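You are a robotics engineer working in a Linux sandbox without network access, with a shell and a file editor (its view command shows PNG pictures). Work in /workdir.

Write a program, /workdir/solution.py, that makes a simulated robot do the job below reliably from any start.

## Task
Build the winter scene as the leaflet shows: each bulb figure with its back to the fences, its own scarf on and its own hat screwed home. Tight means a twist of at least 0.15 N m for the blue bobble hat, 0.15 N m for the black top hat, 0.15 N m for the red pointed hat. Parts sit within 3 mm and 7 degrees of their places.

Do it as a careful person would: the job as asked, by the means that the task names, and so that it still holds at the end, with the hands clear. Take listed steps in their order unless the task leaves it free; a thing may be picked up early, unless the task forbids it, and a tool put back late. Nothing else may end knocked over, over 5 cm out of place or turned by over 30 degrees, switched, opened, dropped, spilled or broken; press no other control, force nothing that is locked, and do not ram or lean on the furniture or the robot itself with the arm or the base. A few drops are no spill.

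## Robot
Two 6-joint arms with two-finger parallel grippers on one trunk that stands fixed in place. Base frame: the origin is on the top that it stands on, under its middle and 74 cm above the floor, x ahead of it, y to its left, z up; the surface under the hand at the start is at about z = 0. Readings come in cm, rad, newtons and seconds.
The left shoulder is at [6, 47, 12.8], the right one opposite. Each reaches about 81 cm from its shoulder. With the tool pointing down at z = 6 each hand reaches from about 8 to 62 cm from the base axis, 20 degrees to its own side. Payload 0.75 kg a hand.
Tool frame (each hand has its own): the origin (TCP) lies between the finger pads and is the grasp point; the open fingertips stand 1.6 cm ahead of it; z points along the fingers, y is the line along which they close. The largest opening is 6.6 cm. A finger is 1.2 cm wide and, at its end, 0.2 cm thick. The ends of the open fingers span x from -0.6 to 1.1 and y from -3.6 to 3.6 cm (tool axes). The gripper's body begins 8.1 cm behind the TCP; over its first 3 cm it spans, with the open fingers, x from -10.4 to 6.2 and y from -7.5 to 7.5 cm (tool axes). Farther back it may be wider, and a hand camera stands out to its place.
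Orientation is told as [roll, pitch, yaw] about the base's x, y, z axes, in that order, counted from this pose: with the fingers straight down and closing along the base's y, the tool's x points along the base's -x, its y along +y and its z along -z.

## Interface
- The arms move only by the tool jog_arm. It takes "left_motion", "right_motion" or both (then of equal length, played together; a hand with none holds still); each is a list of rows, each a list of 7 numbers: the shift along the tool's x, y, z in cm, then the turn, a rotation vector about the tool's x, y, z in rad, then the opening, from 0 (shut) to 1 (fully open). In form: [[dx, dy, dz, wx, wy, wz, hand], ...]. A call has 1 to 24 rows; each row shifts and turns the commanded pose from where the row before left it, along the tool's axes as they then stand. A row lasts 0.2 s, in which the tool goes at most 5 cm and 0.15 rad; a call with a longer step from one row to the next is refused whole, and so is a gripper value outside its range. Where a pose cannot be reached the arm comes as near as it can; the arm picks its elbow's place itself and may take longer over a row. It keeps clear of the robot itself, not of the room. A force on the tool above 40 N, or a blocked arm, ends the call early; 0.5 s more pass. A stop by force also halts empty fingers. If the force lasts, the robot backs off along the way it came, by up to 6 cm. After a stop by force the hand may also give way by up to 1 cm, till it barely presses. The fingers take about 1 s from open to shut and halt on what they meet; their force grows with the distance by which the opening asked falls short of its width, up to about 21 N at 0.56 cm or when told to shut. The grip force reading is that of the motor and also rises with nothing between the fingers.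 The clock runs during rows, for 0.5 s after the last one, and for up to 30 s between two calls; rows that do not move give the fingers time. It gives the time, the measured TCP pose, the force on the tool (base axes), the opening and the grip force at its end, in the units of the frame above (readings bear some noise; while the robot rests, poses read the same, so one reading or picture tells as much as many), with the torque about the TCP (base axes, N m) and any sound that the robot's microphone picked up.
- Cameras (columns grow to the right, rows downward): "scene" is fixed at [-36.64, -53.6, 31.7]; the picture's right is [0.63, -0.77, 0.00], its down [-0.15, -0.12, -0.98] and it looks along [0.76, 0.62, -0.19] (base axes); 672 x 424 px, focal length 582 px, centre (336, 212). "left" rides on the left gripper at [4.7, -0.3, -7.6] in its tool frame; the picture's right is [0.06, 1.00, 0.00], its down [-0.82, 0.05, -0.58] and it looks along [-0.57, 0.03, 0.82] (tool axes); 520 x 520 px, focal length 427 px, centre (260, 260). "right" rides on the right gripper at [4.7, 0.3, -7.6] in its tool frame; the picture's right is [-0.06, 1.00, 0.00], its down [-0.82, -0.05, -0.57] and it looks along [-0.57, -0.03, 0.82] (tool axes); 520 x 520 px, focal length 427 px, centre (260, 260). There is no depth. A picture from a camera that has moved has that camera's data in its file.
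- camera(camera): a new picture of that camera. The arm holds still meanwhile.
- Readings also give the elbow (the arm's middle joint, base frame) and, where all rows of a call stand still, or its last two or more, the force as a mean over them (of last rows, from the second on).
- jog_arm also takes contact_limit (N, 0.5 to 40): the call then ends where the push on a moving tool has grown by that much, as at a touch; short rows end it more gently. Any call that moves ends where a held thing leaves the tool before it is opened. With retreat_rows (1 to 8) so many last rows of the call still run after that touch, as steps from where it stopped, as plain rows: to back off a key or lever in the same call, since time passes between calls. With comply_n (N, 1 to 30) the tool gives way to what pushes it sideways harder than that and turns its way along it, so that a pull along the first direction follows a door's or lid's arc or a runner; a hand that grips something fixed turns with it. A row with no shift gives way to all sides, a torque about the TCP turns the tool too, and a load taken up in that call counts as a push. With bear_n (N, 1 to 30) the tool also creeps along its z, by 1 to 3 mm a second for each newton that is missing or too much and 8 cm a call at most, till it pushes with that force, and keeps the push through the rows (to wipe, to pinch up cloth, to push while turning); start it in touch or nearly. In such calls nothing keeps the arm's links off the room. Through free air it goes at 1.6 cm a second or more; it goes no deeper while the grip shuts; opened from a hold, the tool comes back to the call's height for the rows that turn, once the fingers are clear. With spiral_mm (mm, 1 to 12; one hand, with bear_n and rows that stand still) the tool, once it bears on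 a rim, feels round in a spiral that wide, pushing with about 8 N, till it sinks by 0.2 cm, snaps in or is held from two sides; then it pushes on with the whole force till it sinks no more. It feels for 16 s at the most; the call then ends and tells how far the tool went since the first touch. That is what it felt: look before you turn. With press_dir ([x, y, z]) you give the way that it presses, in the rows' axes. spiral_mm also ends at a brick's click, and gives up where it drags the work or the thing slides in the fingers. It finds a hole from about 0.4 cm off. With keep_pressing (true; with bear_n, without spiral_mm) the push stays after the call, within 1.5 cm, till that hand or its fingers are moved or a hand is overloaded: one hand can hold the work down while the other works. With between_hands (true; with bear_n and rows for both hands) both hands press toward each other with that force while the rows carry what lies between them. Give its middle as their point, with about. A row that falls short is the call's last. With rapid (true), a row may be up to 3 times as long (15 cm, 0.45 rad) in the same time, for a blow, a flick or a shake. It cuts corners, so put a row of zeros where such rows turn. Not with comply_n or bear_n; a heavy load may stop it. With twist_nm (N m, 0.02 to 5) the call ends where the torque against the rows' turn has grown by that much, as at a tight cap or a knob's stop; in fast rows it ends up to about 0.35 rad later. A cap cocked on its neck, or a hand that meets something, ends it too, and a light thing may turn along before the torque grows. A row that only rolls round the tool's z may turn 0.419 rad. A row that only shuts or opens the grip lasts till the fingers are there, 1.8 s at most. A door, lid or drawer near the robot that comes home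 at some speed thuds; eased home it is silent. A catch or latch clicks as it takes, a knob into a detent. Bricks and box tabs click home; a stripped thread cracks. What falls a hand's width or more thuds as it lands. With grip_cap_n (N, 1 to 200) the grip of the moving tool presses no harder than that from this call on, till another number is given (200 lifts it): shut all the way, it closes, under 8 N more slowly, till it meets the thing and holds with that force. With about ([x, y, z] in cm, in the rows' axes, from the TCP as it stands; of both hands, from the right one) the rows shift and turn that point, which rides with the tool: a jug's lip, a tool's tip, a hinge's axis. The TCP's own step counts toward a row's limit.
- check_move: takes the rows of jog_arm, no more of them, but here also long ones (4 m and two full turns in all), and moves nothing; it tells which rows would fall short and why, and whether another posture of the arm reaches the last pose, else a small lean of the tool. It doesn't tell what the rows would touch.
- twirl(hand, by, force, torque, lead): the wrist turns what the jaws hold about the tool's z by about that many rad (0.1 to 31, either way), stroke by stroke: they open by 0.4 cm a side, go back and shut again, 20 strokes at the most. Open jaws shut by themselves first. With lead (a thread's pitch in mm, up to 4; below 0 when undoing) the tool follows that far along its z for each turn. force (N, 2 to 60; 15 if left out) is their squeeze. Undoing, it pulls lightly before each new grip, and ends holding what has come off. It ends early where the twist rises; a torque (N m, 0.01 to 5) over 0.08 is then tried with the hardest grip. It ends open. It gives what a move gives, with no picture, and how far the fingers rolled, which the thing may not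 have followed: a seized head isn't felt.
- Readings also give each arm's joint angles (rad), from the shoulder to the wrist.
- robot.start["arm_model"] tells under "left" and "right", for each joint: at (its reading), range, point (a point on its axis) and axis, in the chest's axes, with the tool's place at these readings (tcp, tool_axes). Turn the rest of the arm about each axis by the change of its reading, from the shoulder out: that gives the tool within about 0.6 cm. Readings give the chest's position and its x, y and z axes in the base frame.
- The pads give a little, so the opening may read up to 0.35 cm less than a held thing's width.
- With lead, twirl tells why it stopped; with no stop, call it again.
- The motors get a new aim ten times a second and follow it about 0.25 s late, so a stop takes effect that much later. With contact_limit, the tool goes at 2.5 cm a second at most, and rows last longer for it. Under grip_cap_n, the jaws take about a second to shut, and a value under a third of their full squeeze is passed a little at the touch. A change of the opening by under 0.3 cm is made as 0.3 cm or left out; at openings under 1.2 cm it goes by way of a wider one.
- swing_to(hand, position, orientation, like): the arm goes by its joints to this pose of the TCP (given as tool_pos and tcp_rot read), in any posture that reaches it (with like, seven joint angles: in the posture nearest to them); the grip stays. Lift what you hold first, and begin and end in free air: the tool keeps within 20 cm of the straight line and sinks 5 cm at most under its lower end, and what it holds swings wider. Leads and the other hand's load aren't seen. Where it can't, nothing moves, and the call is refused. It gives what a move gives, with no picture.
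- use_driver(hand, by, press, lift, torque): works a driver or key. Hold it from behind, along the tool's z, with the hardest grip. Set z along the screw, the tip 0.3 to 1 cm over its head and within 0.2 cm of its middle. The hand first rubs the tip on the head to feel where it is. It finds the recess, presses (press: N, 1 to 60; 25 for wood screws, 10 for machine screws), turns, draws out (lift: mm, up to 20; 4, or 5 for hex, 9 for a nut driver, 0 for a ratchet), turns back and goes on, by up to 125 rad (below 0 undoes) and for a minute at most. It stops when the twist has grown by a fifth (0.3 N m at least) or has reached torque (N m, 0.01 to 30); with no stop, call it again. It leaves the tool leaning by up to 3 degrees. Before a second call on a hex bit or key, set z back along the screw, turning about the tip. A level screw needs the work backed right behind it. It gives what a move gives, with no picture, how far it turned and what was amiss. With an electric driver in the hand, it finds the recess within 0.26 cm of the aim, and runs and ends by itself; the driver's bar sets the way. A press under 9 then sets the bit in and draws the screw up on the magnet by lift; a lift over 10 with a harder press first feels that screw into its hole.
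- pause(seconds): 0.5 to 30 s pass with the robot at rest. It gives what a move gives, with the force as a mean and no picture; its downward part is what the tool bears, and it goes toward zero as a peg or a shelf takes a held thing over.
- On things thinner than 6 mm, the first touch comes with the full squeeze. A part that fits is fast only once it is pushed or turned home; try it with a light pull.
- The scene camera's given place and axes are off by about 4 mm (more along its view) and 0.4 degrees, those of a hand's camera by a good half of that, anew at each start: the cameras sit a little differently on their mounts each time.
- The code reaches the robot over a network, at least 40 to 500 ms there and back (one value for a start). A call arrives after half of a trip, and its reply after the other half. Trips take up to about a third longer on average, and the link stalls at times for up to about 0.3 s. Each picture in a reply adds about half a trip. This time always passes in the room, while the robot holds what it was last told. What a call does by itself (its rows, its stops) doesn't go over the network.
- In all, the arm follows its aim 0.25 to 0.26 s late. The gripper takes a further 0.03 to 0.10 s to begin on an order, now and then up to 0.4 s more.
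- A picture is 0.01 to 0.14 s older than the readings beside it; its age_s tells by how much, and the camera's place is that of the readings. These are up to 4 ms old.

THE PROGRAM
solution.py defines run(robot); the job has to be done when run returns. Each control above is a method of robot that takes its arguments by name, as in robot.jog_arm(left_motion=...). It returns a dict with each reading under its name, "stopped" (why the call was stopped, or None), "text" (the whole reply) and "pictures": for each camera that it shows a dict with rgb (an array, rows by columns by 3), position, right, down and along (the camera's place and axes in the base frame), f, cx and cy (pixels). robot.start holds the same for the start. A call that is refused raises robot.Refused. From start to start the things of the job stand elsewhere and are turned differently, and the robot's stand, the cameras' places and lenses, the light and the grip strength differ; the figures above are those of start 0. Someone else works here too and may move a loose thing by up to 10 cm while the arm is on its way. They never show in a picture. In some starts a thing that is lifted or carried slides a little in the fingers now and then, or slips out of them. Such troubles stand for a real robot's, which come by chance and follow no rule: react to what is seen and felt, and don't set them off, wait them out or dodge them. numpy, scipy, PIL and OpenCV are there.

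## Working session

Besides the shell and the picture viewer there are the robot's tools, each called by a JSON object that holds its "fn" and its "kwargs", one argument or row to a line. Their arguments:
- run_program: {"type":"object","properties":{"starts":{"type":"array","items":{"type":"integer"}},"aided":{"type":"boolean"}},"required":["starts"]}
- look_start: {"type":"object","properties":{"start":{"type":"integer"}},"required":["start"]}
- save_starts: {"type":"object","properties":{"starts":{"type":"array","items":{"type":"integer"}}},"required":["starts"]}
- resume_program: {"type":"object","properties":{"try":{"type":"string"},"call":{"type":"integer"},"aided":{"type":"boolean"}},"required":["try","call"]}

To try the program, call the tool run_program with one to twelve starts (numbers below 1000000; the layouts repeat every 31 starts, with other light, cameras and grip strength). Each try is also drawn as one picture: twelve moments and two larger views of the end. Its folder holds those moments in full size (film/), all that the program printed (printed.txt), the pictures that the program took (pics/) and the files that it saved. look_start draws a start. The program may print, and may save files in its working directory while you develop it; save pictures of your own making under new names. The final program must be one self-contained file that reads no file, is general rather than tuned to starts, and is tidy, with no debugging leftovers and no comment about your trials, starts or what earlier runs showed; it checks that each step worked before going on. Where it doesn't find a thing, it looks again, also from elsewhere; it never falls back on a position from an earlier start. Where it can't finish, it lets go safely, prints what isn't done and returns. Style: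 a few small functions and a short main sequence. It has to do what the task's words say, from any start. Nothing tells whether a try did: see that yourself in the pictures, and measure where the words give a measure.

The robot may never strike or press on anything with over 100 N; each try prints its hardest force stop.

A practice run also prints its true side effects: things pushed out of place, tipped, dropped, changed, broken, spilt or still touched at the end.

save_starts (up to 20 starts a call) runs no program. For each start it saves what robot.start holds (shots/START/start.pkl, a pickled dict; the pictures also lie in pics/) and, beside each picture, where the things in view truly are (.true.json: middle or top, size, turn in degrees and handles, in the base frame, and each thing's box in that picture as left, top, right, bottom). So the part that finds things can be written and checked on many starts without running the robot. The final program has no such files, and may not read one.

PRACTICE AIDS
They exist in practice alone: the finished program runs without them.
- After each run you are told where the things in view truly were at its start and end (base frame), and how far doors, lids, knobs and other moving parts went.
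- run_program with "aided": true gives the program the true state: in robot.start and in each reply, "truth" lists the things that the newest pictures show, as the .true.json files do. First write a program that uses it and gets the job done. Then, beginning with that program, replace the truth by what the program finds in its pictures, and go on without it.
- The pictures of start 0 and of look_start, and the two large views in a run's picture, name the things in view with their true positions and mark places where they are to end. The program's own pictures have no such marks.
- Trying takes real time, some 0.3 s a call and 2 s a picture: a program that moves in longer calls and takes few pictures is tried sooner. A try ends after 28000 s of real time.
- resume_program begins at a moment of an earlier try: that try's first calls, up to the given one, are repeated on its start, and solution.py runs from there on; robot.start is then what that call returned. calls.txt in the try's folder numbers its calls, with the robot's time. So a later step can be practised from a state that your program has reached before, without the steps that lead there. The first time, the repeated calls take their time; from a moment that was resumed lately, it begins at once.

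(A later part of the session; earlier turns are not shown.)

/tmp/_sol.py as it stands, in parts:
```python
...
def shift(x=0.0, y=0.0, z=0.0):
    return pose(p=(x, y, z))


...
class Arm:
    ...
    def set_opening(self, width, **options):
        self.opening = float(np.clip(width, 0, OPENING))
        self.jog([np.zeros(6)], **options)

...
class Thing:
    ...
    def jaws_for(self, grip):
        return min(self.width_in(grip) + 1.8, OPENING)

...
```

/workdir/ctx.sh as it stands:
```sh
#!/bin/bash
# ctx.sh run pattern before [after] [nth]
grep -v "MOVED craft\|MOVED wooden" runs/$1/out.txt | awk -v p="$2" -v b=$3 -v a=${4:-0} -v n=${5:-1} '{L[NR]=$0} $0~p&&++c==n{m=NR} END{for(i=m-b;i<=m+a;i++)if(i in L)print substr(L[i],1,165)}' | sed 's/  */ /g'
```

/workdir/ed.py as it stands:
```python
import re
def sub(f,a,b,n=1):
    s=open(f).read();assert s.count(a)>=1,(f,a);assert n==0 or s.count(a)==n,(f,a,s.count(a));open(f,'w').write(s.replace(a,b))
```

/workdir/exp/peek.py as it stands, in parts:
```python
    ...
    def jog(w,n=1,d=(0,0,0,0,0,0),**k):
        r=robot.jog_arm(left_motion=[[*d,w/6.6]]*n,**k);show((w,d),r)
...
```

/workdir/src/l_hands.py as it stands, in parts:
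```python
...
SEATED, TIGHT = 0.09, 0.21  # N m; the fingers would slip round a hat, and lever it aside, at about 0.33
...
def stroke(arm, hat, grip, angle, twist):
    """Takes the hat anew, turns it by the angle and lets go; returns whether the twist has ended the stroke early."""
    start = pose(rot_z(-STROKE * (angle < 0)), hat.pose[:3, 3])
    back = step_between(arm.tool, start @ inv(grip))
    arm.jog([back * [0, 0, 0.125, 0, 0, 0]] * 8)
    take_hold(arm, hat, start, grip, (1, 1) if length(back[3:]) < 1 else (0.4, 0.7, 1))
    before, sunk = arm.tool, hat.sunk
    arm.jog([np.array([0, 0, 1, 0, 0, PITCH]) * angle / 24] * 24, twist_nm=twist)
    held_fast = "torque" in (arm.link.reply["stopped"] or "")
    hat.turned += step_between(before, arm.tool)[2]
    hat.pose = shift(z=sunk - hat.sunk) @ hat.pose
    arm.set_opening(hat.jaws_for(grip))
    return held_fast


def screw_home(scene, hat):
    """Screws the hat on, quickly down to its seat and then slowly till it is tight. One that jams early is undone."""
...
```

{"fn": "resume_program", "kwargs": {
  "try": "046_start42",
  "call": 566,
  "aided": true
}}

```text
start 42: the program ran to its end; ended at 1294 s after 14 calls; force stops 0; side effects: none; picture: runs/051_start42/film.png
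truly, at the start (base frame, cm): pale blue plaque middle [28.5, 12.5, 0.9], turned -22.0 degrees; penguin bulb middle [44.0, 42.5, 6.6], turned -90.0 degrees; yellow scarf ring middle [31.0, -25.3, 2.0], turned 90.0 degrees; snowman bulb middle [44.0, 35.0, 6.6], turned 0.0 degrees; red scarf ring middle [31.0, -9.7, 2.0], turned 90.0 degrees; elf bulb middle [44.0, 50.0, 6.6], turned -90.0 degrees; purple scarf ring middle [31.0, -17.5, 2.0], turned 90.0 degrees; wooden fir tree middle [35.0, 50.5, 5.7], turned 90.0 degrees; craft stick fence middle [28.0, 48.5, 4.0], turned -90.0 degrees; wooden fir tree middle [33.2, 32.9, 5.7], turned -122.0 degrees; craft stick fence middle [28.0, 36.5, 4.0], turned -90.0 degrees; blue bobble hat middle [40.5, -15.4, 3.1], turned 124.0 degrees; black top hat middle [49.5, -23.9, 2.5], turned -115.0 degrees; red pointed hat middle [47.2, -6.9, 2.0], turned 156.0 degrees; figure board middle [37.0, 42.5, 1.2], turned -90.0 degrees; hat board middle [37.0, -17.5, 0.8], turned -90.0 degrees
truly, at the end (base frame, cm): pale blue plaque middle [28.6, 12.5, 0.9], turned -22.0 degrees; penguin bulb middle [19.1, 13.3, 6.5], turned -22.0 degrees; yellow scarf ring middle [19.1, 13.2, 7.4], turned 115.0 degrees; snowman bulb middle [27.6, 9.8, 6.5], turned -22.0 degrees; red scarf ring middle [27.5, 9.8, 7.4], turned 2.0 degrees; elf bulb middle [35.9, 6.4, 6.5], turned -22.0 degrees; purple scarf ring middle [35.8, 6.5, 7.4], turned 76.0 degrees; wooden fir tree middle [35.0, 50.5, 5.7], turned 90.0 degrees; craft stick fence middle [28.0, 48.5, 4.0], turned -90.0 degrees; wooden fir tree middle [33.2, 32.9, 5.7], turned -122.0 degrees; craft stick fence middle [28.0, 36.5, 4.0], turned -90.0 degrees; blue bobble hat middle [19.1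, 13.3, 12.4], turned 78.0 degrees; black top hat middle [49.5, -23.9, 2.5], turned -115.0 degrees; red pointed hat middle [47.2, -6.8, 2.0], turned 156.0 degrees; yellow t-shirt middle [43.2, -41.9, 3.1], its own corners (two of the hem, then the upper outer ends) [[44.3, -45.1, 0.9], [45.0, -42.5, 0.1], [51.8, -36.1, 0.1], [33.2, -44.6, 0.2]], the middle of its top edge [41.5, -37.5, 0.2], 21% lying open; figure board middle [37.0, 42.5, 1.2], turned -90.0 degrees
(3.9, (0, 0, 0, 0, 0, 0)) 3.94 [19.71, 12.93, 12.82] [0.1, 0.0, -1.8] [-0.07, -0.06, 0.02] [([19.0, 13.1, 12.5], 78.0, 1)]
(3.9, (0, 0, 0, 0, 0, -0.025)) 3.94 [19.73, 13.02, 12.81] [-1.0, 3.2, -1.5] [-0.07, -0.08, -0.08] [([19.1, 13.1, 12.5], 78.0, 1)]
(3.9, (0, 0, 0, 0, 0, -0.025)) 3.94 [19.76, 13.01, 12.81] [-0.3, 3.1, -0.7] [0.03, -0.02, -0.07] [([19.1, 13.3, 12.4], 78.0, 0)]
(3.9, (0, 0, 0, 0, 0, -0.025)) 3.94 [19.71, 12.98, 12.81] [0.0, 2.8, 0.2] [-0.06, -0.01, -0.08] [([19.1, 13.3, 12.4], 78.0, 0)]
(3.9, (0, 0, 0, 0, 0, -0.025)) 3.94 [19.73, 12.99, 12.82] [-1.6, 1.5, -1.2] [-0.03, -0.01, -0.09] [([19.1, 13.3, 12.4], 78.0, 0)]
(3.9, (0, 0, 0, 0, 0, -0.025)) 3.94 [19.76, 13.0, 12.83] [-0.2, 1.2, -1.5] [-0.1, -0.05, -0.09] [([19.1, 13.3, 12.4], 78.0, 0)]
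(5.15, (0, 0, 0, 0, 0, 0)) 5.16 [19.76, 13.0, 12.83] [-0.5, 0.8, -0.8] [-0.06, -0.03, -0.05] [([19.1, 13.3, 12.4], 78.0, 0)]
```

```bash
cd /workdir && python - <<'E'
from ed import sub
sub('src/l_hands.py','''    hat.pose = shift(z=sunk - hat.sunk) @ hat.pose
    arm.set_opening(hat.jaws_for(grip))
''','''    hat.pose = shift(z=sunk - hat.sunk) @ hat.pose
    if held_fast or twist > SEATED:  # a fingertip that has dug in would take the hat along, but it slips out sideways
        arm.set_opening(arm.width + 0.6)
        arm.jog([np.array([0, 0, -0.05 * np.sign(angle), 0, 0, 0])] * 7)
    arm.set_opening(hat.jaws_for(grip))
''')
E
./ctx.sh 046_start59 "Trying again" 22 8 1 | cut -c1-200; echo; ./ctx.sh 046_start59 "NOT HOME" 16 26 1 | cut -c1-200; echo;  ./ctx.sh 046_start49 "MOVED winter" 8 14 1 | cut -c1-200
```

```text
 1084 == bobble hat 2 cpu146 real831 mem417 call508
 1095 near [108, 109] m0.98(l0.42 s0.59 n143) Terr[ 0.09 -0.06 -0.01] tilt 0/0 | d[-0.06 -0.05 0.1 ] t0.5 y-1.5
 1111 last 110 m0.63(l0.26 s0.67 n81) [ 0.04 -0.08 0.01] Terr[ 0.14 -0.06 -0.11] tilt 1/0
 1210 turned 0.88 of 1.92 -> 12.4 left True [' w3.32 tq0.10', '! w3.32 tq-0.08']
 1224 turned 0.32 of 0.45 -> 12.7 left True ['! w3.32 tq-0.08', '! w3.32 tq0.05']
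 1227 == bobble hat 3 cpu148 real896 mem417 call571
 1238 near [111, 112] m1.01(l0.48 s0.57 n138) Terr[ 0.07 -0.04 -0.02] tilt 0/0 | d[-0.15 -0.23 0.12] t0.5 y0.0
 1238 == top hat 1 cpu149 real903 mem417 call576
 1248 near [113, 114] m0.89(l0.49 s0.57 n108) Terr[-0.1 -0.04 0.14] tilt 0/0 
 1248 find top hat [113, 114] m0.90(l0.49 s0.57 n109) Terr[-0.1 -0.04 0.14] tilt 0/0
 1248 plan right p10 @[0. 0. 1.6] in
 1259 last 115 m0.46(l0.30 s0.49 n48) [ 0.02 -0. 0. ] Terr[-0.08 -0.04 0.15] tilt 0/0
 1266 grasp right 3.48 [0.03 0. 0.02]
 1297 base s0.72 n112 d[-0.01 0.08 0.01] t0.3 y-0.0
 1297 load [117, 118, 119] s0.62 n108 d[-0.1 -0.12 -0.17] t1.2 y0.0 Tmm[ 0.3 -0.1 -0.2] tilt 1/0
 1306 lineup 9s d[-0.02 0.02 0.06] t0.7 y0.1
 1319 home d[-0.09 0.08 -0.09] t1.2 y0.0 [2.5 6.3 7.4] 3.46
 1323 == top hat 2 cpu157 real953 mem417 call620
 1334 near [120, 121] m1.32(l0.48 s0.83 n156) Terr[-0.02 0.02 -0.02] tilt 0/0 | d[ 0.01 -0.03 0.05] t0.5 y-0.0
 1349 last 122 m0.36(l0.22 s0.47 n45) [ 0. -0.1 0. ] Terr[ 0.02 -0.07 -0.07] tilt 0/0
 1454 turned 1.30 of 1.92 -> 12.8 left True [' w3.32 tq0.12', '! w3.32 tq-0.06']
 1459 ease True [-0.07 -0.08 -0.57]
Trying again: the fingers have missed the top hat.
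 1470 review
 1494 near purple scarf [124, 125, 126, 127] m0.88(l0.06 s0.82 n153) Terr[ 0.05 0.01 -0.03] tilt 0/1 | d[-0.03 -0.02 -0.01] t0.0 y0.0
 1494 near bobble hat [124, 125, 126, 127] m1.11(l0.51 s0.62 n146) Terr[ 0.07 -0.06 0.05] tilt 0/0 | d[-0.16 -0.27 0.15] t0.0 y4.3
 1494 near top hat [124, 125, 126, 127] m1.19(l0.44 s0.77 n147) Terr[ 0.1 -0.04 0.01] tilt 0/0 | d[0.12 0.14 0.06] t0.0 y1.6
 1494 == pointed hat 1 cpu164 real1052 mem417 call694
 1506 near [128, 129] m1.15(l0.47 s0.68 n188) Terr[-0.02 -0. 0.04] tilt 97/97 
 1506 plan right p50 @[0. 0. 1.6] in
 1521 last 130 m0.64(l0.29 s0.64 n81) [-0.04 0. -0.02] Terr[-0.06 -0. 0.02] tilt 97/97

 1727 == top hat 3 cpu175 real1182 mem417 call802
 1737 near [140, 141] m1.13(l0.36 s0.78 n147) Terr[ 0.08 -0.03 -0.01] tilt 0/0 | d[0.1 0.12 0.04] t0.0 y0.6
 1746 last 142 m0.49(l0.32 s0.52 n49) [ 0.15 -0.07 0.06] Terr[ 0.09 -0.01 0.01] tilt 0/0
 1758 turned 0.09 of 1.92 -> 12.9 left True ['! w3.32 tq-0.02', '! w3.32 tq-0.10']
 1772 turned 0.23 of 0.45 -> 13.1 left True ['! w3.32 tq-0.10', '! w3.32 tq-0.05']
 1775 == top hat 4 cpu177 real1205 mem417 call826
 1786 near [143, 144] m0.95(l0.33 s0.70 n132) Terr[0.08 0.03 0.02] tilt 0/0 | d[0.14 0.12 0.07] t0.0 y-0.6
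 1786 == left fence 1 cpu178 real1211 mem417 call831
 1796 near [145, 146] m0.82(l0.21 s0.62 n291) Terr[ 0.35 -0.01 0.25] tilt 0/0 yaw-0 
 1796 find left fence [145, 146] m0.83(l0.20 s0.62 n293) Terr[ 0.35 -0.01 0.26] tilt 0/0 yaw-0
 1796 plan left p30 @[3.1 0. 5. ] in
 1811 last 147 m0.67(l0.13 s0.76 n107) [-0.03 0.04 0.01] Terr[0.32 0.03 0.27] tilt 0/0 yaw-0
 1818 grasp left 0.7 [-0.12 0. -0.07]
 1857 base s0.90 n164 d[-0.12 0.12 0.02] t0.0 y-0.7
 1857 load [149, 150, 151] s0.71 n503 d[ 0.4 -0.06 -0.2 ] t3.8 y0.1 Tmm[-0. -1. 0.7] tilt 4/4 yaw0
 1869 lineup 12s d[-0.01 -0.05 -0.06] t0.4 y0.4
 1878 NOT HOME d[-0.06 0.04 0.39] t0.5 y0.1 [-0.1 -5.4 10. ] 0.7
 1881 ease True [ 0.14 0.04 -0.59]
 1896 base s0.88 n136 d[ 0.05 -0.14 0. ] t0.0 y0.1
 1896 load [152, 153, 154] s0.65 n468 d[-0.01 0.1 0.05] t1.2 y-0.2 Tmm[0.2 0.4 0.1] tilt 2/1 yaw-0
 1925 lineup 29s d[-0.03 0. -0.02] t1.1 y-0.3
 1935 NOT HOME d[-0.06 0.08 0.46] t1.5 y-0.7 [ 1.1 -9.9 9.6] 0.7
 1938 ease True [-0.19 0.38 0.16]
 1947 !!MOVED pale blue plaque [31.0, 0.3, 0.9] -172.0 0 -> [30.9, 0.7, 0.9] -172.0 0
 1947 !!MOVED penguin bulb [39.6, 4.3, 6.5] -172.0 0 -> [39.4, 4.6, 6.5] -172.0 0
 1947 !!MOVED snowman bulb [30.7, 3.1, 6.5] -174.0 0 -> [30.5, 3.4, 6.5] -174.0 0
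 1947 !!MOVED red scarf ring [30.7, 3.1, 7.4] -46.0 2 -> [30.6, 3.5, 7.4] -46.0 1
 1947 !!MOVED blue bobble hat [39.6, 4.3, 12.4] 167.0 0 -> [39.4, 4.6, 12.4] 167.0 0
 1947 !!MOVED black top hat [30.7, 3.1, 11.8] -162.0 0 -> [30.5, 3.4, 11.8] -162.0 0
 1956 base s0.98 n158 d[ 0.03 -0.36 0.01] t0.0 y0.1
 1956 load [155, 156, 157] s0.67 n472 d[-0.04 -0.03 -0.01] t0.6 y0.1 Tmm[ 0.5 -0.3 0.8] tilt 1/1 yaw-0
 1997 lineup 41s d[ 0.04 -0.04 -0.09] t0.6 y-0.2
 2001 BLOCKED d[0. 0.13 1.04] t0.5 y-0.3
 2021 base s0.94 n158 d[0.05 0. 0. ] t0.0 y0.0
 2021 load [158, 159, 160] s0.69 n487 d[ 0.05 -0. -0.01] t0.4 y-0.1 Tmm[ 0.1 0.2 -0. ] tilt 1/1 yaw-0
 2045 lineup 24s d[ 0.03 -0.05 -0.12] t0.5 y-0.2
 2051 BLOCKED d[0.04 0.05 0.85] t0.8 y-0.1
 2066 base s0.93 n138 d[ 0. -0.14 0. ] t0.0 y0.1
 2066 load [161, 162, 163] s0.67 n497 d[-0.02 -0. 0. ] t0.9 y0.0 Tmm[ 0.5 -0. 0.4] tilt 1/1 yaw0
 2096 lineup 30s d[ 0.03 -0.01 -0.07] t0.2 y-0.2
 2106 home d[-0.08 0.04 0.24] t0.5 y-0.5 [-0.4 -2.3 8.9] 0.7
 2111 == left fence 2 cpu216 real1447 mem417 call975
 2125 near [164, 165] m0.87(l0.20 s0.67 n422) Terr[ 0.05 -0.07 0.12] tilt 0/0 yaw-0 | d[0.04 0.05 0.1 ] t0.1 y-0.2

 1392 near [120, 121] m0.68(l0.24 s0.59 n112) Terr[-0. -0.04 -0.02] tilt 0/0 | d[ 0.01 -0.15 -0.04] t0.2 y-3.6
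 1402 near [120, 121, 122] m0.96(l0.32 s0.64 n182) Terr[-0. -0.04 -0.01] tilt 0/0 | d[ 0.01 -0.14 -0.03] t0.2 y-3.6
 1402 == pointed hat 1 cpu168 real998 mem417 call636
 1412 near [123, 124] m1.17(l0.41 s0.76 n196) Terr[-0.08 -0.04 0.15] tilt 108/109 
 1412 plan right p80 @[-0. 0. 1.6] [13. 7. 2.]
 1427 last 125 m0.45(l0.25 s0.53 n55) [ 0.01 -0.03 -0.03] Terr[-0.07 -0.07 0.12] tilt 108/109
 1435 grasp right 3.44 [ 0.2 0. -0.09]
 1437 set_down
 1452 !!MOVED winter scene leaflet [58.0, 7.5, 13.3] -90.0 0 -> [58.5, 7.9, 13.3] -89.0 0
 1459 load [126, 127, 128] s0.50 n127 d[ 0.28 -0.02 0.31] t1.0 y0.0 Tmm[ 1.4 1.6 -0.7] tilt 107/108
 1472 home d[-0.17 -0.22 -0.32] t0.9 y0.7 [-1.7 -4. 7.9] 3.39
 1476 == pointed hat 2 cpu180 real1053 mem417 call670
 1486 near [129, 130] m1.06(l0.29 s0.77 n236) Terr[-0.06 -0.21 -0.07] tilt 108/109 
 1486 plan left p70 @[-0. 0. 1.6] in
 1506 last 131 m0.49(l0.31 s0.48 n56) [-0.01 0.01 0.03] Terr[-0.07 -0.19 -0.04] tilt 108/109
 1514 grasp left 3.42 [0.07 0. 0.08]
 1546 base s0.64 n95 d[-0.08 0.1 0.02] t0.1 y0.0
 1546 load [133, 134, 135] s0.63 n163 d[-0.07 0.12 0.09] t1.3 y0.0 Tmm[0.7 0.9 0.3] tilt 2/2
 1555 lineup 9s d[ 0.09 0.03 -0.03] t0.2 y-0.1
 1568 home d[ 0. -0.12 -0.05] t0.3 y0.2 [-1.6 1.2 8.8] 3.42
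 1572 == pointed hat 3 cpu189 real1113 mem417 call715
 1580 near [136, 137] m1.01(l0.52 s0.54 n138) Terr[-0.04 -0.08 -0.05] tilt 0/0 | d[ 0.08 0.01 -0.18] t0.1 y-0.0
 1587 last 138 m0.76(l0.33 s0.77 n85) [-0.04 0.14 -0.01] Terr[-0.12 -0.01 0.11] tilt 0/0
```

```bash
cd /workdir && cat src/b_shapes.py src/c_models.py
```

```text
# ---------------------------------------------------------------- shapes

# Each paint beside the table's colour: least and most log lightness, log red / green, log blue / green, their spread.
PAINTS = {
    "table": (-0.65, 0.22, 0.0, 0.0, 0.02), "plaque": (0.1, 0.8, -0.035, 0.04, 0.02), "wood": (-0.4, 0.45, 0.2, -0.35, 0.05),
    "white": (-0.25, 0.8, 0.06, -0.04, 0.03), "black": (-2.4, -0.85, 0.12, -0.2, 0.17), "stick": (-1.1, 0.0, 0.17, -0.29, 0.05),
    "brown": (-1.5, 0.0, 0.33, -0.68, 0.08), "skin": (-0.6, 0.25, 0.29, -0.28, 0.05), "leaf": (-1.9, -0.6, -0.75, -0.85, 0.16),
    "green": (-1.7, -0.4, -0.85, -1.0, 0.2), "red": (-1.6, -0.1, 1.2, -0.4, 0.16), "blue": (-1.1, 0.0, -0.7, 0.56, 0.12),
    "purple": (-1.4, 0.0, 0.54, 0.72, 0.14), "yellow": (-0.9, 0.2, 0.24, -1.45, 0.12)}
PAINT = {name: k for k, name in enumerate([*PAINTS, "mirror", "bright"])}
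SIDES = np.array([(rot_z(2.4 * k) @ rot_y(np.arccos(1 - (k + 0.5) / 75)))[:, 2] for k in range(150)])


def thinned(points, spacing):
    """Indices of points that lie about a spacing apart."""
    cells = np.floor(points / spacing + 0.37).astype(int) @ [1, 1009, 1009 ** 2]
    return np.unique(cells, return_index=True)[1]


class Lathe:
    """A turned solid. Its profile runs counterclockwise as (radius, z, paint of the stretch that follows)."""
    CELL = 0.04

    def __init__(self, profile, x=0.0):
        self.origin = np.array([x, 0.0, 0.0])
        corners = np.array([p[:2] for p in profile], float)
        rows = []
        for a, b, (*_, paint) in zip(corners, corners[1:], profile):
            normal = unit(np.array([b[1] - a[1], a[0] - b[0]]))
            for t in np.linspace(0, 1, 2 + int(length(b - a) / 0.25)):
                rows.append([*(a + (b - a) * t), *normal, PAINT[paint]])
        r, z, nr, nz, paint = np.array(rows).T[..., None]
        turn = np.linspace(0, 2 * np.pi, 49)
        self.points = np.stack([r * np.cos(turn), r * np.sin(turn), z + 0 * turn], -1) + self.origin
        self.normals = np.stack([nr * np.cos(turn), nr * np.sin(turn), nz + 0 * turn], -1)
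        self.paints = (paint + 0 * turn).astype(int)
        self.low = np.array([-corners[:, 0].max(), corners[:, 1].min()]) - 2
        mask = np.zeros(((corners.max(0) + 2 - self.low) / self.CELL).astype(int)[::-1], np.uint8)
        cv2.fillPoly(mask, [np.round((corners * [s, 1] - self.low) / self.CELL).astype(int) for s in (1, -1)], 1)
        outside, inside = (cv2.distanceTransform(m, cv2.DIST_L2, 0) for m in (1 - mask, mask))
        self.field = (outside - inside) * self.CELL

    def skin(self):
        return self.points.reshape(-1, 3), self.normals.reshape(-1, 3), self.paints.ravel()

    def distance(self, points):
        p = points - self.origin
        cell = (np.stack([np.hypot(p[..., 0], p[..., 1]), p[..., 2]], -1) - self.low) / self.CELL
        held = np.clip(cell, 0, np.array(self.field.shape[::-1]) - 1)
        k = np.round(held).astype(int)
        return self.field[k[..., 1], k[..., 0]] + 0.7 * length(cell - held) * self.CELL

    def outline(self, eye):
        facing = ((eye - self.points) * self.normals).sum(-1)
        found = []
        for a, b in ((np.s_[:-1], np.s_[1:]), (np.s_[:, :-1], np.s_[:, 1:])):
            turns = facing[a] * facing[b] < 0
            t = (facing[a][turns] / (facing[a][turns] - facing[b][turns]))[:, None]
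            mix = [v[a][turns] * (1 - t) + v[b][turns] * t for v in (self.points, self.normals)]
            found.append((mix[0], unit(mix[1]), np.where(facing[a] > 0, self.paints[a], self.paints[b])[turns]))
        return [np.concatenate(column) for column in zip(*found)]


class Block:
    """A convex solid with flat faces. Where its creases show, they count as outline too."""

    def __init__(self, corners, paint="black", creases=False):
        self.creases = creases
        self.hull = hull = ConvexHull(corners)
        self.paint, self.planes = PAINT[paint], np.unique(hull.equations.round(6), axis=0)
        points, sides = [], []
        for face, (triangle, neighbours) in enumerate(zip(hull.simplices, hull.neighbors)):
            for k, other in enumerate(neighbours):
                pair = hull.equations[[face, other], :3]
                if other > face and pair[0] @ pair[1] < 0.999:
                    a, b = hull.points[np.delete(triangle, k)]
                    count = 1 + int(length(b - a) / 0.3)
                    points += [a + (b - a) * (i + 0.5) / count for i in range(count)]
                    sides += [pair] * count
        self.edges, self.sides = np.array(points), np.array(sides)

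    def skin(self):
        points, normals = [], []
        for triangle, plane in zip(self.hull.points[self.hull.simplices], self.hull.equations):
            count = 2 + int(length(triangle - triangle[[1, 2, 0]]).max() / 0.5)
            mix = grid(*[np.linspace(0, 1, count)] * 2)
            mix = mix[mix.sum(1) < 1.001]
            points.append(triangle[0] + mix @ (triangle[1:] - triangle[0]))
            normals.append(np.tile(plane[:3], (len(mix), 1)))
        points = np.concatenate(points)
        return points, np.concatenate(normals), np.full(len(points), self.paint)

    def distance(self, points):
        return (points @ self.planes[:, :3].T + self.planes[:, 3]).max(-1)

    def outline(self, eye):
        facing = ((eye - self.edges)[:, None] * self.sides).sum(-1)
        crease = (facing.min(1) > 0.2 * length(eye - self.edges)) & self.creases
        shown = (facing.prod(1) < 0) | crease
        normals = (facing[:, ::-1, None] * self.sides * [[1], [-1]]).sum(1) * np.sign(facing[:, 1:])
        return self.edges[shown], unit(normals[shown]), np.where(crease, PAINT["mirror"], self.paint)[shown]


def box(x, y, z, paint="black", creases=False):
    """A block from its spans; a single number is a span of that much to either side."""
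    return Block(grid(*[(-s, s) if np.isscalar(s) else s for s in (x, y, z)]), paint, creases)


class Shape:
    """A rigid thing made of lathes and blocks."""

    def __init__(self, *solids, spacing=0.5):
        self.solids, self.spacing, self.marks = solids, spacing, []
        points, normals, paints = map(np.concatenate, zip(*(s.skin() for s in solids)))
        bare = np.flatnonzero(self.distance(points + 0.1 * normals) > 0)
        keep = bare[thinned(points[bare] + 0.4 * normals[bare] * spacing, spacing)]
        self.points, self.normals, self.paints = points[keep], normals[keep], paints[keep]
        self.middle = (points.min(0) + points.max(0)) / 2
        self.radius, self.half = length(points - self.middle).max(), np.ptp(points, axis=0) / 2

    def distance(self, points):
        """About how far the points are from the surface, negative inside."""
        return np.min([s.distance(points) for s in self.solids], 0)

    def outline(self, eye):
        """Points on the outline as seen from the eye, normals across the line of sight, and paints."""
        points, normals, paints = map(np.concatenate, zip(*(s.outline(eye) for s in self.solids)))
        keep = thinned(points + 0.1 * normals, self.spacing / 2)
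        return points[keep], normals[keep], paints[keep]

    @cached_property
    def looks(self):
        """For each of the SIDES that it may be seen from: points that show, points just beside it, and their paints."""
        random, gap, looks = np.random.default_rng(0), max(self.spacing, 0.6), []
        for side in SIDES:
            facing, depth = self.normals @ side, self.points @ side
            flat = self.points - np.outer(depth, side)
            tree = KDTree(flat)
            apart, near = tree.query(flat, 10)
            covered = ((apart < 0.7 * self.spacing) & (depth[near] > depth[:, None] + 2.5 * self.spacing)).any(1)
            shown = np.maximum(facing - 0.2, 0) * ~covered + 1e-9
            outward = gap * unit(self.normals - np.outer(facing, side))
            beside = (tree.query(flat + outward)[0] > 0.75 * gap) + 1e-9
            a, b = (random.choice(len(flat), 100, p=weights / weights.sum()) for weights in (shown, beside))
            looks.append(([self.points[a], self.points[b] + outward[b]], [self.paints[a], self.paints[b]]))
        return [np.array(column) for column in zip(*looks)]


class PlaqueShape(Shape):
    """The plaque; its outline is the rim of its top face and of its pockets and holes."""
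    TOP = 1.8
    POCKETS = ((-9, -2.8), (0, -2.8), (9, -2.8))
    FENCE_HOLES = ((-7.7, 5), (-1.7, 5), (1.7, 5), (7.7, 5))
    TREE_HOLES = ((-12.5, 4), (12.5, 4))

    def __init__(self):
        super().__init__(box(15, 7, (0, self.TOP), "plaque"), spacing=2)
        rims = [self.square((0, 0), (14.98, 6.98), 0.8, 1)] + [self.square(c, (1.44, 1.44), 0.3, -1) for c in self.POCKETS]
        around = np.array([rot_z(a)[:2, 0] for a in np.arange(10) * np.pi / 5])
        for holes, radius in ((self.FENCE_HOLES, 0.275), (self.TREE_HOLES, 0.405)):
            rims += [(c + radius * around, -around) for c in holes]
        points, outward = map(np.concatenate, zip(*rims))
        self.rim = np.c_[points, np.full(len(points), self.TOP)]
        self.outward = np.c_[outward, np.zeros(len(points))]
        self.outer = np.arange(len(points)) < len(rims[0][0])

    @staticmethod
    def square(centre, half, step, sign):
        points, normals = [], []
        for axis, side in itertools.product((0, 1), (-1, 1)):
            normal, along, span = side * np.eye(2)[axis], np.eye(2)[1 - axis], half[1 - axis] - 0.3
            for s in np.linspace(-span, span, int(2 * span / step)):
                points.append(centre + normal * half[axis] + along * s)
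                normals.append(sign * normal)
        return np.array(points), np.array(normals)

    def outline(self, eye):
        rays = eye - self.rim
        crisp = ~self.outer | ((rays * self.outward).sum(1) < 0)
        normals = unit(np.cross(rays, np.cross(self.outward, UP)))
        normals *= np.sign((normals * self.outward).sum(1, keepdims=True))
        return self.rim[crisp], normals[crisp], np.full(crisp.sum(), PAINT["bright"])


PLAQUE = PlaqueShape()


def finger(side):
    tip = grid((-0.12, 0.82), (0, 0.12), (1.6,))
    root = grid((-3.3, 2.4), (0.3, 2.6), (-4.3, -8))
    return Block(np.r_[tip, root] * [1, side, 1])


FINGERS = [Shape(finger(side), spacing=0.6) for side in (-1, 1)]
HAND = Shape(box(2.8, 7.5, (-10.3, -8)), box((2.8, 6.3), 1.4, (-10, -7.2)), box((-10.6, -2.8), 2.6, (-14, -9.3)),
             box(2.8, 3.2, (-23, -10.3)), spacing=1.2)
LIMB = Shape(Lathe([(0, -3, "black"), (3.8, -2, "black"), (3.8, 32, "black"), (0, 33.5, "black")]), spacing=3)
TRUNK = Shape(Lathe([(0, 0, "mirror"), (6, 0, "mirror"), (6, 12, "blue"), (3, 14, "blue"), (3, 40, "blue"), (0, 40, "blue")]),
              spacing=3)
ARM_BASE = Shape(Lathe([(r, z, "black") for r, z in ((0, 0), (11.5, 0), (11.5, 2), (7, 2), (7, 14), (0, 14))]),
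                 box((-19, 0), 6, (0, 7)), spacing=3)


def hand_pieces(tool, width):
    """The hand's shapes with their poses."""
    return [(HAND, tool)] + [(shape, tool @ shift(y=side * width / 2)) for shape, side in zip(FINGERS, (-1, 1))]


def arc(radius, z, first, last, paint, count=6):
    """A stretch of a ball's profile, between two latitudes in degrees."""
    return [(radius * np.cos(a), z + radius * np.sin(a), paint) for a in np.linspace(first, last, count) * DEG]


FACINGS = np.arange(-180, 180, 2) * DEG


def log_colour(paint):
    darkest, lightest, red, blue, _ = PAINTS[paint]
    return (darkest + lightest) / 2 + np.array([red, 0, blue]) - (red + blue) / 3


def bulb(body, waist, face, *patches):
    """A figure that faces its own -y; its patches of paint are (z, half height, half angle, paint).

    For each patch it has a mark: points all round the figure at that height, the half angle, and the change of colour.
    """
    ball = arc(3.0, 4.4, -60, -7, body, 7)[:-1] + [(2.98, 4.05, waist)] + arc(3.0, 4.4, 7.6, 28, body, 4)
    neck = [(2.18, 6.5, body), (1.92, 7.0, face), (1.52, 8.0, face), (1.33, 8.9, face)]
    cap = [(1.27, 9.3, "mirror"), (1.27, 11.1, "black"), (0.85, 11.38, "black"), (0, 11.48, "black")]
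    shape = Shape(Lathe([(0, 1.4, "white"), (1.45, 1.4, "white")] + ball + neck + cap), box(1.35, 1.35, (0, 1.4), "brown", True))
    heights, radii = np.array([(z, r) for r, z, _ in ball + neck + cap]).T
    around = np.arctan2(shape.points[:, 0], -shape.points[:, 1])
    for z, tall, wide, paint in patches:
        shape.paints[np.hypot((shape.points[:, 2] - z) / tall, around / (wide * DEG)) < 0.9] = PAINT[paint]
        levels = z + tall * np.array([-0.35, 0, 0.35])
        belt = np.stack(np.broadcast_arrays(*np.multiply.outer([np.sin(FACINGS), -np.cos(FACINGS)], np.interp(levels, heights, radii)),
                                            levels), -1)
        shape.marks.append((belt, wide * DEG, log_colour(paint) - log_colour(body if z < 7 else face)))
    return shape


def tree():
    profile = [(0, 0, "brown"), (0.3, 0, "brown"), (0.385, 0.1, "brown"), (0.385, 2.8, "leaf")]
    for r, z in ((1.97, 2.8), (1.97, 3.9), (1.1, 5), (1.55, 5), (1.55, 5.9), (0.75, 7.1), (1.17, 7.1), (1.15, 7.95), (0, 9.8)):
        profile.append((r, z, "leaf"))
    return Shape(Lathe(profile), spacing=0.4)


def fence():
    post = [(r, z, "stick") for r, z in ((0, 0), (0.15, 0), (0.235, 0.1), (0.235, 5.6), (0.15, 5.7), (0, 5.7))]
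    picket = np.r_[grid((-0.5, 0.5), (-0.22, 0.22), (1.65, 5.7)), grid((0,), (-0.22, 0.22), (6.4,))]
    rails = [box(3.9, y, z, "stick") for y in ((-0.4, -0.22), (0.22, 0.4)) for z in ((2.2, 3.1), (4.3, 5.2))]
    return Shape(*rails, *(Lathe(post, x) for x in (-3, 3)), *(Block(picket + [x, 0, 0], "stick") for x in (-1.6, 0, 1.6)),
                 spacing=0.4)


def scarf(paint):
    section = (2.2, 0), (2.7, 0), (2.84, 0.25), (2.84, 0.75), (2.7, 1), (2.2, 1), (2.08, 0.75), (2.08, 0.25), (2.2, 0)
    return Shape(Lathe([(r, z, paint) for r, z in section]), spacing=0.4)


def hat(brim, body, crown):
    inside = [(0, 2.1, body), (1.37, 2.1, body), (1.37, 0.3, brim), (1.5, 0, brim)]
    return Shape(Lathe(inside + [(2.1, 0, brim), (2.1, 0.4, brim)] + crown), spacing=0.4)


def board(*rails):
    return Shape(box(12, 13, (0, 0.8), "wood"), *(box(11, y, (0.8, z), "wood") for y, z in rails), spacing=1.5)


PENGUIN = bulb("black", "black", "black", (4.4, 2.1, 46, "white"), (8.35, 0.95, 49, "white"))
SNOWMAN = bulb("white", "white", "white", *((z, 0.22, 5, "black") for z in (4.05, 5.05, 6.0)), (8.3, 0.2, 11, "brown"))
ELF = bulb("green", "black", "skin", *((z, 0.15, 8, "yellow") for z in (3.95, 4.9, 5.75)), (8.12, 0.2, 11, "red"))
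TREE, FENCE = tree(), fence()
BOBBLE_HAT = hat("white", "blue", [(1.7, 0.4, "blue"), (1.7, 2.35, "blue"), (1.5, 2.9, "blue"), (0.9, 3.35, "blue")]
                 + arc(0.55, 4.0, -60, 90, "white"))
TOP_HAT = hat("black", "black", [(1.72, 0.4, "red"), (1.72, 1.1, "black"), (1.72, 3.43, "black"), (0, 3.43, "black")])
POINTED_HAT = hat("white", "red", [(1.72, 0.4, "red"), (1.72, 2.3, "red")] + arc(0.57, 5.6, -60, 90, "white"))
FIGURE_BOARD = board(((4.5, 9.5), 2.3), ((-3.2, -0.8), 2.3), ((-10.2, -7.8), 2.3))
HAT_BOARD = board(((-7.8, -7.0), 1.5), ((-5.0, -4.2), 1.5))
LEAFLET = Shape(Block(np.r_[grid((-22, 22), (-9.6, 9.6), (0,)), grid((-22, 22), (-2, 2), (26.5,))]), spacing=5)
WALLS = Shape(box(60, (65.5, 80), (0, 70)), box((36, 50), 80, (0, 70)), spacing=20)  # from midway between the boards
UNSEEN = Shape(box((15, 70), 70, (0, 13)), box((48, 80), 70, (0, 30)), box((66, 80), 70, (0, 70)), box(80, (62, 80), (0, 70)),
               spacing=20)
```

```bash
cd /workdir && cat src/g_find.py; sed -n 1,30p src/a_geom.py
```

```text
# ---------------------------------------------------------------- finding things

RANDOM = np.random.default_rng(1)


def likeness(shape, poses, views, count=100, edge=1.0):
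    """For each pose, up to 1: how well the shape's paints fill its outline in the views, and end there.

    Each view comes with a mask of what counts in it.
    """
    points, paints = (column[:, :1 + (edge > 0), :count] for column in shape.looks)
    R, p = poses[:, :3, :3], poses[:, :3, 3]
    middles, total, seen = R @ shape.middle + p, np.zeros(len(poses)), np.zeros(len(poses))
    for view, mask in views:
        k = np.flatnonzero(view.shows(middles) & (length(middles - view.eye) < 50 + shape.radius))
        side = (np.einsum("hi,hij->hj", view.eye - middles[k], R[k]) @ SIDES.T).argmax(1)
        cells = view.cells(points[side] @ R[k, None].swapaxes(2, 3) + p[k, None, None])
        counts = mask.take(cells)
        odds = view.odds.take(cells + paints[side] * mask.size) / np.float32(100)
        inside, beside = (odds[:, 0] * counts[:, 0]).mean(1), (np.maximum(odds[:, -1], 0) * counts[:, -1]).sum(1)
        share = counts[:, 0].mean(1)
        total[k] += np.maximum(inside - edge * share * (beside + 2) / (counts[:, -1].sum(1) + 4), -0.3)
        seen[k] += share
    return total / (seen + 1.2) - 0.3 * np.exp(-3 * seen)


def jostled(poses, shape, spread):
    """The poses, each tilted, turned and moved at random about the shape's middle."""
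    steps = RANDOM.normal(size=(len(poses), 6)) * spread
    moved = poses.copy()
    moved[:, :3, :3] = Rotation.from_rotvec(steps[:, :3]).as_matrix() @ poses[:, :3, :3]
    moved[:, :3, 3] += steps[:, 3:] + (poses - moved)[:, :3, :3] @ shape.middle
    return moved


def climb(shape, poses, views, spread, tries, count):
    """Each pose replaced by the likeliest of some near it; best first, with their likenesses."""
    around = np.array([poses] + [jostled(poses, shape, spread) for _ in range(tries)])
    scores = likeness(shape, around.reshape(-1, 4, 4), views, count).reshape(tries + 1, -1)
    order = np.argsort(-scores.max(0))
    return around[scores.argmax(0)[order], order], scores.max(0)[order]


def distinct(shape, poses, count, apart):
    """The first poses that differ from one another in place or in the way that they point."""
    marks = np.c_[poses[:, :3, :3] @ shape.middle + poses[:, :3, 3], 2 * apart * poses[:, :3, 2]]
    return poses[np.sort(np.unique(np.round(marks / apart), axis=0, return_index=True)[1])[:count]]


def scattered(shape, poses, count):
    """The first poses, of which only a small share may come from any one part of the table."""
    parts = np.round((poses[:, :2, :3] @ shape.middle + poses[:, :2, 3]) / 7) @ [1, 100]
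    order = np.argsort(parts, kind="stable")
    rank = np.arange(len(order)) - np.searchsorted(parts[order], parts[order])
    return poses[np.sort(order[rank < 2 + count // 12])[:count]]


def search(shape, rests, views, spots, spread):
    """Likely poses of a shape, best first: each way to rest is tried at each spot."""
    poses = np.repeat(rests, len(spots), 0)
    poses[:, :3, 3] += np.tile(spots, (len(rests), 1))
    scores = np.concatenate([likeness(shape, some, views, 10, 0) for some in np.array_split(poses, 1 + len(poses) // 9000)])
    poses = poses[np.argsort(-scores)[:60000]]
    for kept, tries, count, size in ((3000, 1, 20, 1), (500, 6, 30, 1), (150, 10, 50, 0.8), (50, 16, 100, 0.6),
                                     (20, 30, 100, 0.4), (14, 30, 100, 0.3), (12, 30, 100, 0.2)):
        poses = scattered(shape, distinct(shape, poses, None, 2 * spread[3] / size ** 0.5), kept)
        poses, _ = climb(shape, poses, views, size * spread, tries, count)
    return poses


def resting(shape, tilts, turns, rolls=(0,)):
    """Poses of the shape at these angles in degrees, with its middle over the origin and its lowest point at z = 0."""
    poses = []
    for turn, tilt, roll in grid(turns, tilts, rolls) * DEG:
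        R = rot_z(turn) @ rot_x(tilt) @ rot_z(roll)
        poses.append(pose(R, [*-(R @ shape.middle)[:2], -(shape.points @ R[2]).min()]))
    return poses


def face_scores(shape, T, views, others):
    """For each of the FACINGS: how plainly the pictures show a figure's marks there, set off from what lies beside them."""
    scores, apart = np.zeros(len(FACINGS)), wrap(FACINGS - FACINGS[:, None])
    for view, (belt, wide, change) in itertools.product(views, shape.marks):
        points = carry(T, belt.reshape(-1, 3))
        outward = unit(points - carry(T, (0, 0, 4.4 if belt[0, 1, 2] < 7 else 7.8)))
        weight = np.clip(3 * (unit(view.eye - points) * outward).sum(1) - 0.6, 0, 1) * view.shows(points)
        weight[weight > 0] *= ~hidden(view.eye, points[weight > 0], [(shape, T), *others, *view.robot], 0.1)
        tone = np.log(sample(view.image, view.pixels(points), 0) + 10) @ change / (change @ change)
        inner, outer = min(2 * wide, 0.25), 0.2
        windows = np.array([[np.abs(side * apart - wide + inner / 2 + 0.01) < inner / 2,
                             np.abs(side * apart - wide - outer / 2 - 0.02) < outer / 2] for side in (-1, 1)])
        seen, sums = (windows @ v.reshape(-1, 3).mean(1) / windows.sum(-1) for v in (weight, weight * tone))
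        tones = np.where(seen > 0.2, sums / (seen + 1e-9), np.nan)
        steps = (np.minimum if wide < 0.3 else np.fmin)(*(tones[:, 0] - tones[:, 1]))
        scores += np.nan_to_num(seen.min(1).mean(0) * np.clip(steps, -0.1, 1))
    return scores


def facing_from(scores):
    """The turn that brings a figure's front to its marks, and whether they show; if not, the likeliest quarter turn."""
    facing = FACINGS[scores.argmax()]
    if scores.max() - scores[np.abs(wrap(FACINGS - facing)) > 35 * DEG].max() > 0.4:
        return facing, True
    quarters = np.arange(4) * np.pi / 2
    return max(quarters, key=lambda turn: scores[np.abs(wrap(FACINGS - turn)) < 7 * DEG].max() + 0.3 * (turn == 0)), False


def resting_fit(shape, T, masked, others):
    """The fit of a thing that rests near this pose; one that is nearly upright is taken to be quite so, if that fits."""
    views = [view for view, _ in masked if view.shows(carry(T, shape.middle)[None])[0]]
    views = sorted(views, key=lambda view: length(view.eye - T[:3, 3]))[:5]
    if not views:
        return Fit(T, np.zeros((6, 6)), 0, 0)
    T = fit_outline(shape, T, views, doubt(0.2, 0.5), others, (8, 6, 4, 3, 2)).pose
    upright = pose(rot_z(heading(T)), carry(T, shape.middle)) @ shift(*-shape.middle)
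    starts = [(upright, 1e-4)] * int(lean(T) < 5 * DEG) + [(T, 0.05)] * int(lean(T) > 2.5 * DEG)
    facing, face_seen = facing_from(face_scores(shape, starts[0][0], views, others))
    fit = max((fit_outline(shape, S @ pose(rot_z(facing)), views, doubt(0.07, 0.2, tilt), others, (4, 3, 2, 2)) for S, tilt in starts),
              key=lambda fit: fit.support + 0.06 * (lean(fit.pose) < DEG))
    fit.face_seen = face_seen
    fit.likeness = likeness(shape, fit.pose[None], masked)[0]
    return fit


def best_fit(thing, poses, masked, others):
    """The best of the fits that start from these poses; one at a tilt that the thing seldom has counts for less."""
    def worth(fit):
        return fit.merit - 0.15 * (np.abs(lean(fit.pose) / DEG - np.array([0, *thing.tilts])).min() > 6)

    return max((resting_fit(thing.shape, T, masked, others) for T in poses), key=worth)


def find(thing, views, others, near=None, reach=15.0):
    """The fit of a thing at its likeliest pose on the table; the other pieces are known to be something else."""
    shape, step = thing.shape, 1.4 if near is None else 0.8
    spots = grid(np.arange(8, 70, step), np.arange(-54, 62, step), (0.2, 1.1))
    if near is not None:
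        spots = spots[length(spots[:, :2] - near[:2]) < reach]
    rolls = thing.turns[:2 if shape.marks else 1]
    rests = resting(shape, (0,), thing.turns) + resting(shape, thing.tilts, range(0, 360, 30), rolls)
    masks = [(shape, T) for shape, T in others if shape not in (PLAQUE, FIGURE_BOARD, HAT_BOARD, WALLS)]
    masked = [(view, view.unexplained(masks + view.robot)) for view in views]
    poses = search(shape, rests, masked, spots, np.array([0.08, 0.08, 0.15, 0.4, 0.4, 0.4]) * (step / 1.4) ** 0.5)
    return best_fit(thing, distinct(shape, poses, 6, 1.2), masked, others)


def poses_near(shape, guess, masked, turn, move):
    """The guess, and the likeliest poses that are about this far from it."""
    spread = np.array([turn, turn, turn / 2, move, move, move])
    poses = np.r_[[guess], jostled(np.array([guess] * 7), shape, spread)]
    for size in (0.7, 0.5, 0.35, 0.2):
        poses, _ = climb(shape, poses, masked, size * spread, 20, 100)
    return [guess, *distinct(shape, poses, 2, 1)]


def masks_for(thing, T, views, others):
    """The views, each with a mask that leaves out the robot and the things that stand in front of this one."""
    def in_front(view):
        far = length(view.eye - carry(T, thing.shape.middle))
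        return [(shape, S) for shape, S in others if shape.radius < 10 and length((S - T)[:2, 3]) > 2
                and length(view.eye - carry(S, shape.middle)) < far]

    return [(view, view.unexplained(in_front(view) + view.robot[1:3])) for view in views]


def find_near(thing, views, others):
    """The fit of a thing that rests about where it is thought to be."""
    masked = masks_for(thing, thing.pose, views, others)
    poses = poses_near(thing.shape, thing.pose, masked, 0.1, 0.5)
    if thing.shape is FENCE:
        poses += [T @ slip for T in poses[:2] for slip in (shift(x=-1.6), shift(x=1.6), pose(rot_x(np.pi), (0, 0, 7.4)))]
    return best_fit(thing, poses, masked, others)


class Ground:
    """The table from above, in cells of 1 cm: where it looks bare and where it looks like wood."""
    CORNER, SIZE = np.array([6, -58]), (78, 124)

    def __init__(self, views):
        self.bare, self.wood = self.looks(views, "table", 0), self.looks(views, "wood", 0.8)
        self.room = cv2.distanceTransform((cv2.blur(self.bare, (2, 2)) > 0.1).astype(np.uint8), cv2.DIST_L2, 0)

    def looks(self, views, paint, height):
        cells = grid(*map(np.arange, self.SIZE), (height,)) + [*self.CORNER, 0]
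        total, count = np.zeros((2, len(cells)), np.float32)
        for view in views:
            k = np.flatnonzero(view.shows(cells) & (length(cells - view.eye) < 60))
            k = k[~hidden(view.eye, cells[k], view.robot)]
            total[k] += view.paint(PAINT[paint], view.pixels(cells[k]))
            count[k] += 1
        return (total / np.maximum(count, 1)).reshape(self.SIZE)

    def find_patch(self, image, half, turns):
        """The pose of the rectangle that best covers a patch of the image, which is then wiped from it."""
        best = (-np.inf,)
        for turn in np.array(turns) * DEG:
            outside = (np.abs(grid(*[np.arange(-30, 31)] * 2) @ rot_z(turn)[:2, :2]) - half).max(1).reshape(61, 61)
            template = (np.clip(-2 * outside, -1, 1) * (outside < 3)).astype(np.float32)
            _, score, _, (j, i) = cv2.minMaxLoc(cv2.filter2D(image, -1, template, borderType=cv2.BORDER_CONSTANT))
            best = max(best, (score, turn, i, j))
        T = pose(rot_z(best[1]), (*(self.CORNER + best[2:]), 0))
        self.wipe(image, T, half)
        return T

    def wipe(self, image, T, half):
        corners = carry(T, grid((-1, 1), (-1, 1), (0,)) * [*half, 0])[:, :2] - self.CORNER
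        cv2.fillConvexPoly(image, cv2.convexHull(np.round(corners[:, ::-1]).astype(np.int32)), 0)

    def furniture(self, views, scarves):
        """The figure board, the hat board, on whose rails the scarves lie, and the leaflet and walls beyond them."""
        def fits(shape, T):
            near = sorted(views, key=lambda view: length(view.eye + 30 * view.pose[:3, 2] - T[:3, 3]))[:8]
            return [fit_outline(shape, T @ pose(rot_z(k * np.pi / 2)), near, doubt(0.05, 1, 0.001, 0.02), (), (9, 6, 4, 2))
                    for k in range(4)]

        wood, covered = np.maximum(self.wood, 0) - np.maximum(self.bare, 0), np.maximum(0.1 - self.bare, 0)
        hats, figures = sorted((self.find_patch(wood, (12, 13), range(0, 180, 2)) for _ in range(2)),
                               key=lambda T: length(T[:3, 3] - scarves))
        figures = max(fits(FIGURE_BOARD, figures), key=lambda fit: fit.support).pose
        hats = max(fits(HAT_BOARD, hats), key=lambda fit: fit.support - length(carry(fit.pose, (0, -6, 2)) - scarves) / 50).pose
        behind = np.abs(grid(*map(np.arange, self.SIZE)) + self.CORNER - (figures + hats)[:2, 3] / 2 - (26, 0)) < (13, 27)
        covered *= behind.all(1).reshape(self.SIZE)
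        leaflet = self.find_patch(covered.clip(0, 0.2), LEAFLET.half[:2], range(60, 121, 3))
        return [(FIGURE_BOARD, figures), (HAT_BOARD, hats), (LEAFLET, leaflet), (WALLS, shift(*(figures + hats)[:3, 3] / 2))]

    def free_spots(self, radius):
        """Points on bare table with this much room around them."""
        return np.c_[np.argwhere(self.room > radius) + self.CORNER, np.zeros((self.room > radius).sum())]
"""Builds the winter scene: figures, scarves, hats, fences and trees, in the leaflet's order.

Lengths are in cm and angles in rad. A pose is a 4 x 4 matrix; a part's own z is its upright axis.
"""
import itertools
from contextlib import suppress
from copy import copy
from dataclasses import dataclass, field
from functools import cached_property

import cv2
import numpy as np
from scipy.optimize import least_squares
from scipy.spatial import ConvexHull, KDTree
from scipy.spatial.transform import Rotation

DEG = np.pi / 180
UP = np.array([0.0, 0.0, 1.0])
FINGERS_DOWN = np.diag([-1.0, 1.0, -1.0])
WAIST_LIMIT, BACK_LIMIT = 1.335, -0.55  # farther round or farther back, the arm meets the robot's body


class Trouble(Exception):
    """A step did not work; the caller looks again and retries, or gives up safely."""


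class Unseen(Trouble):
    """The pictures do not show a held thing well."""
```

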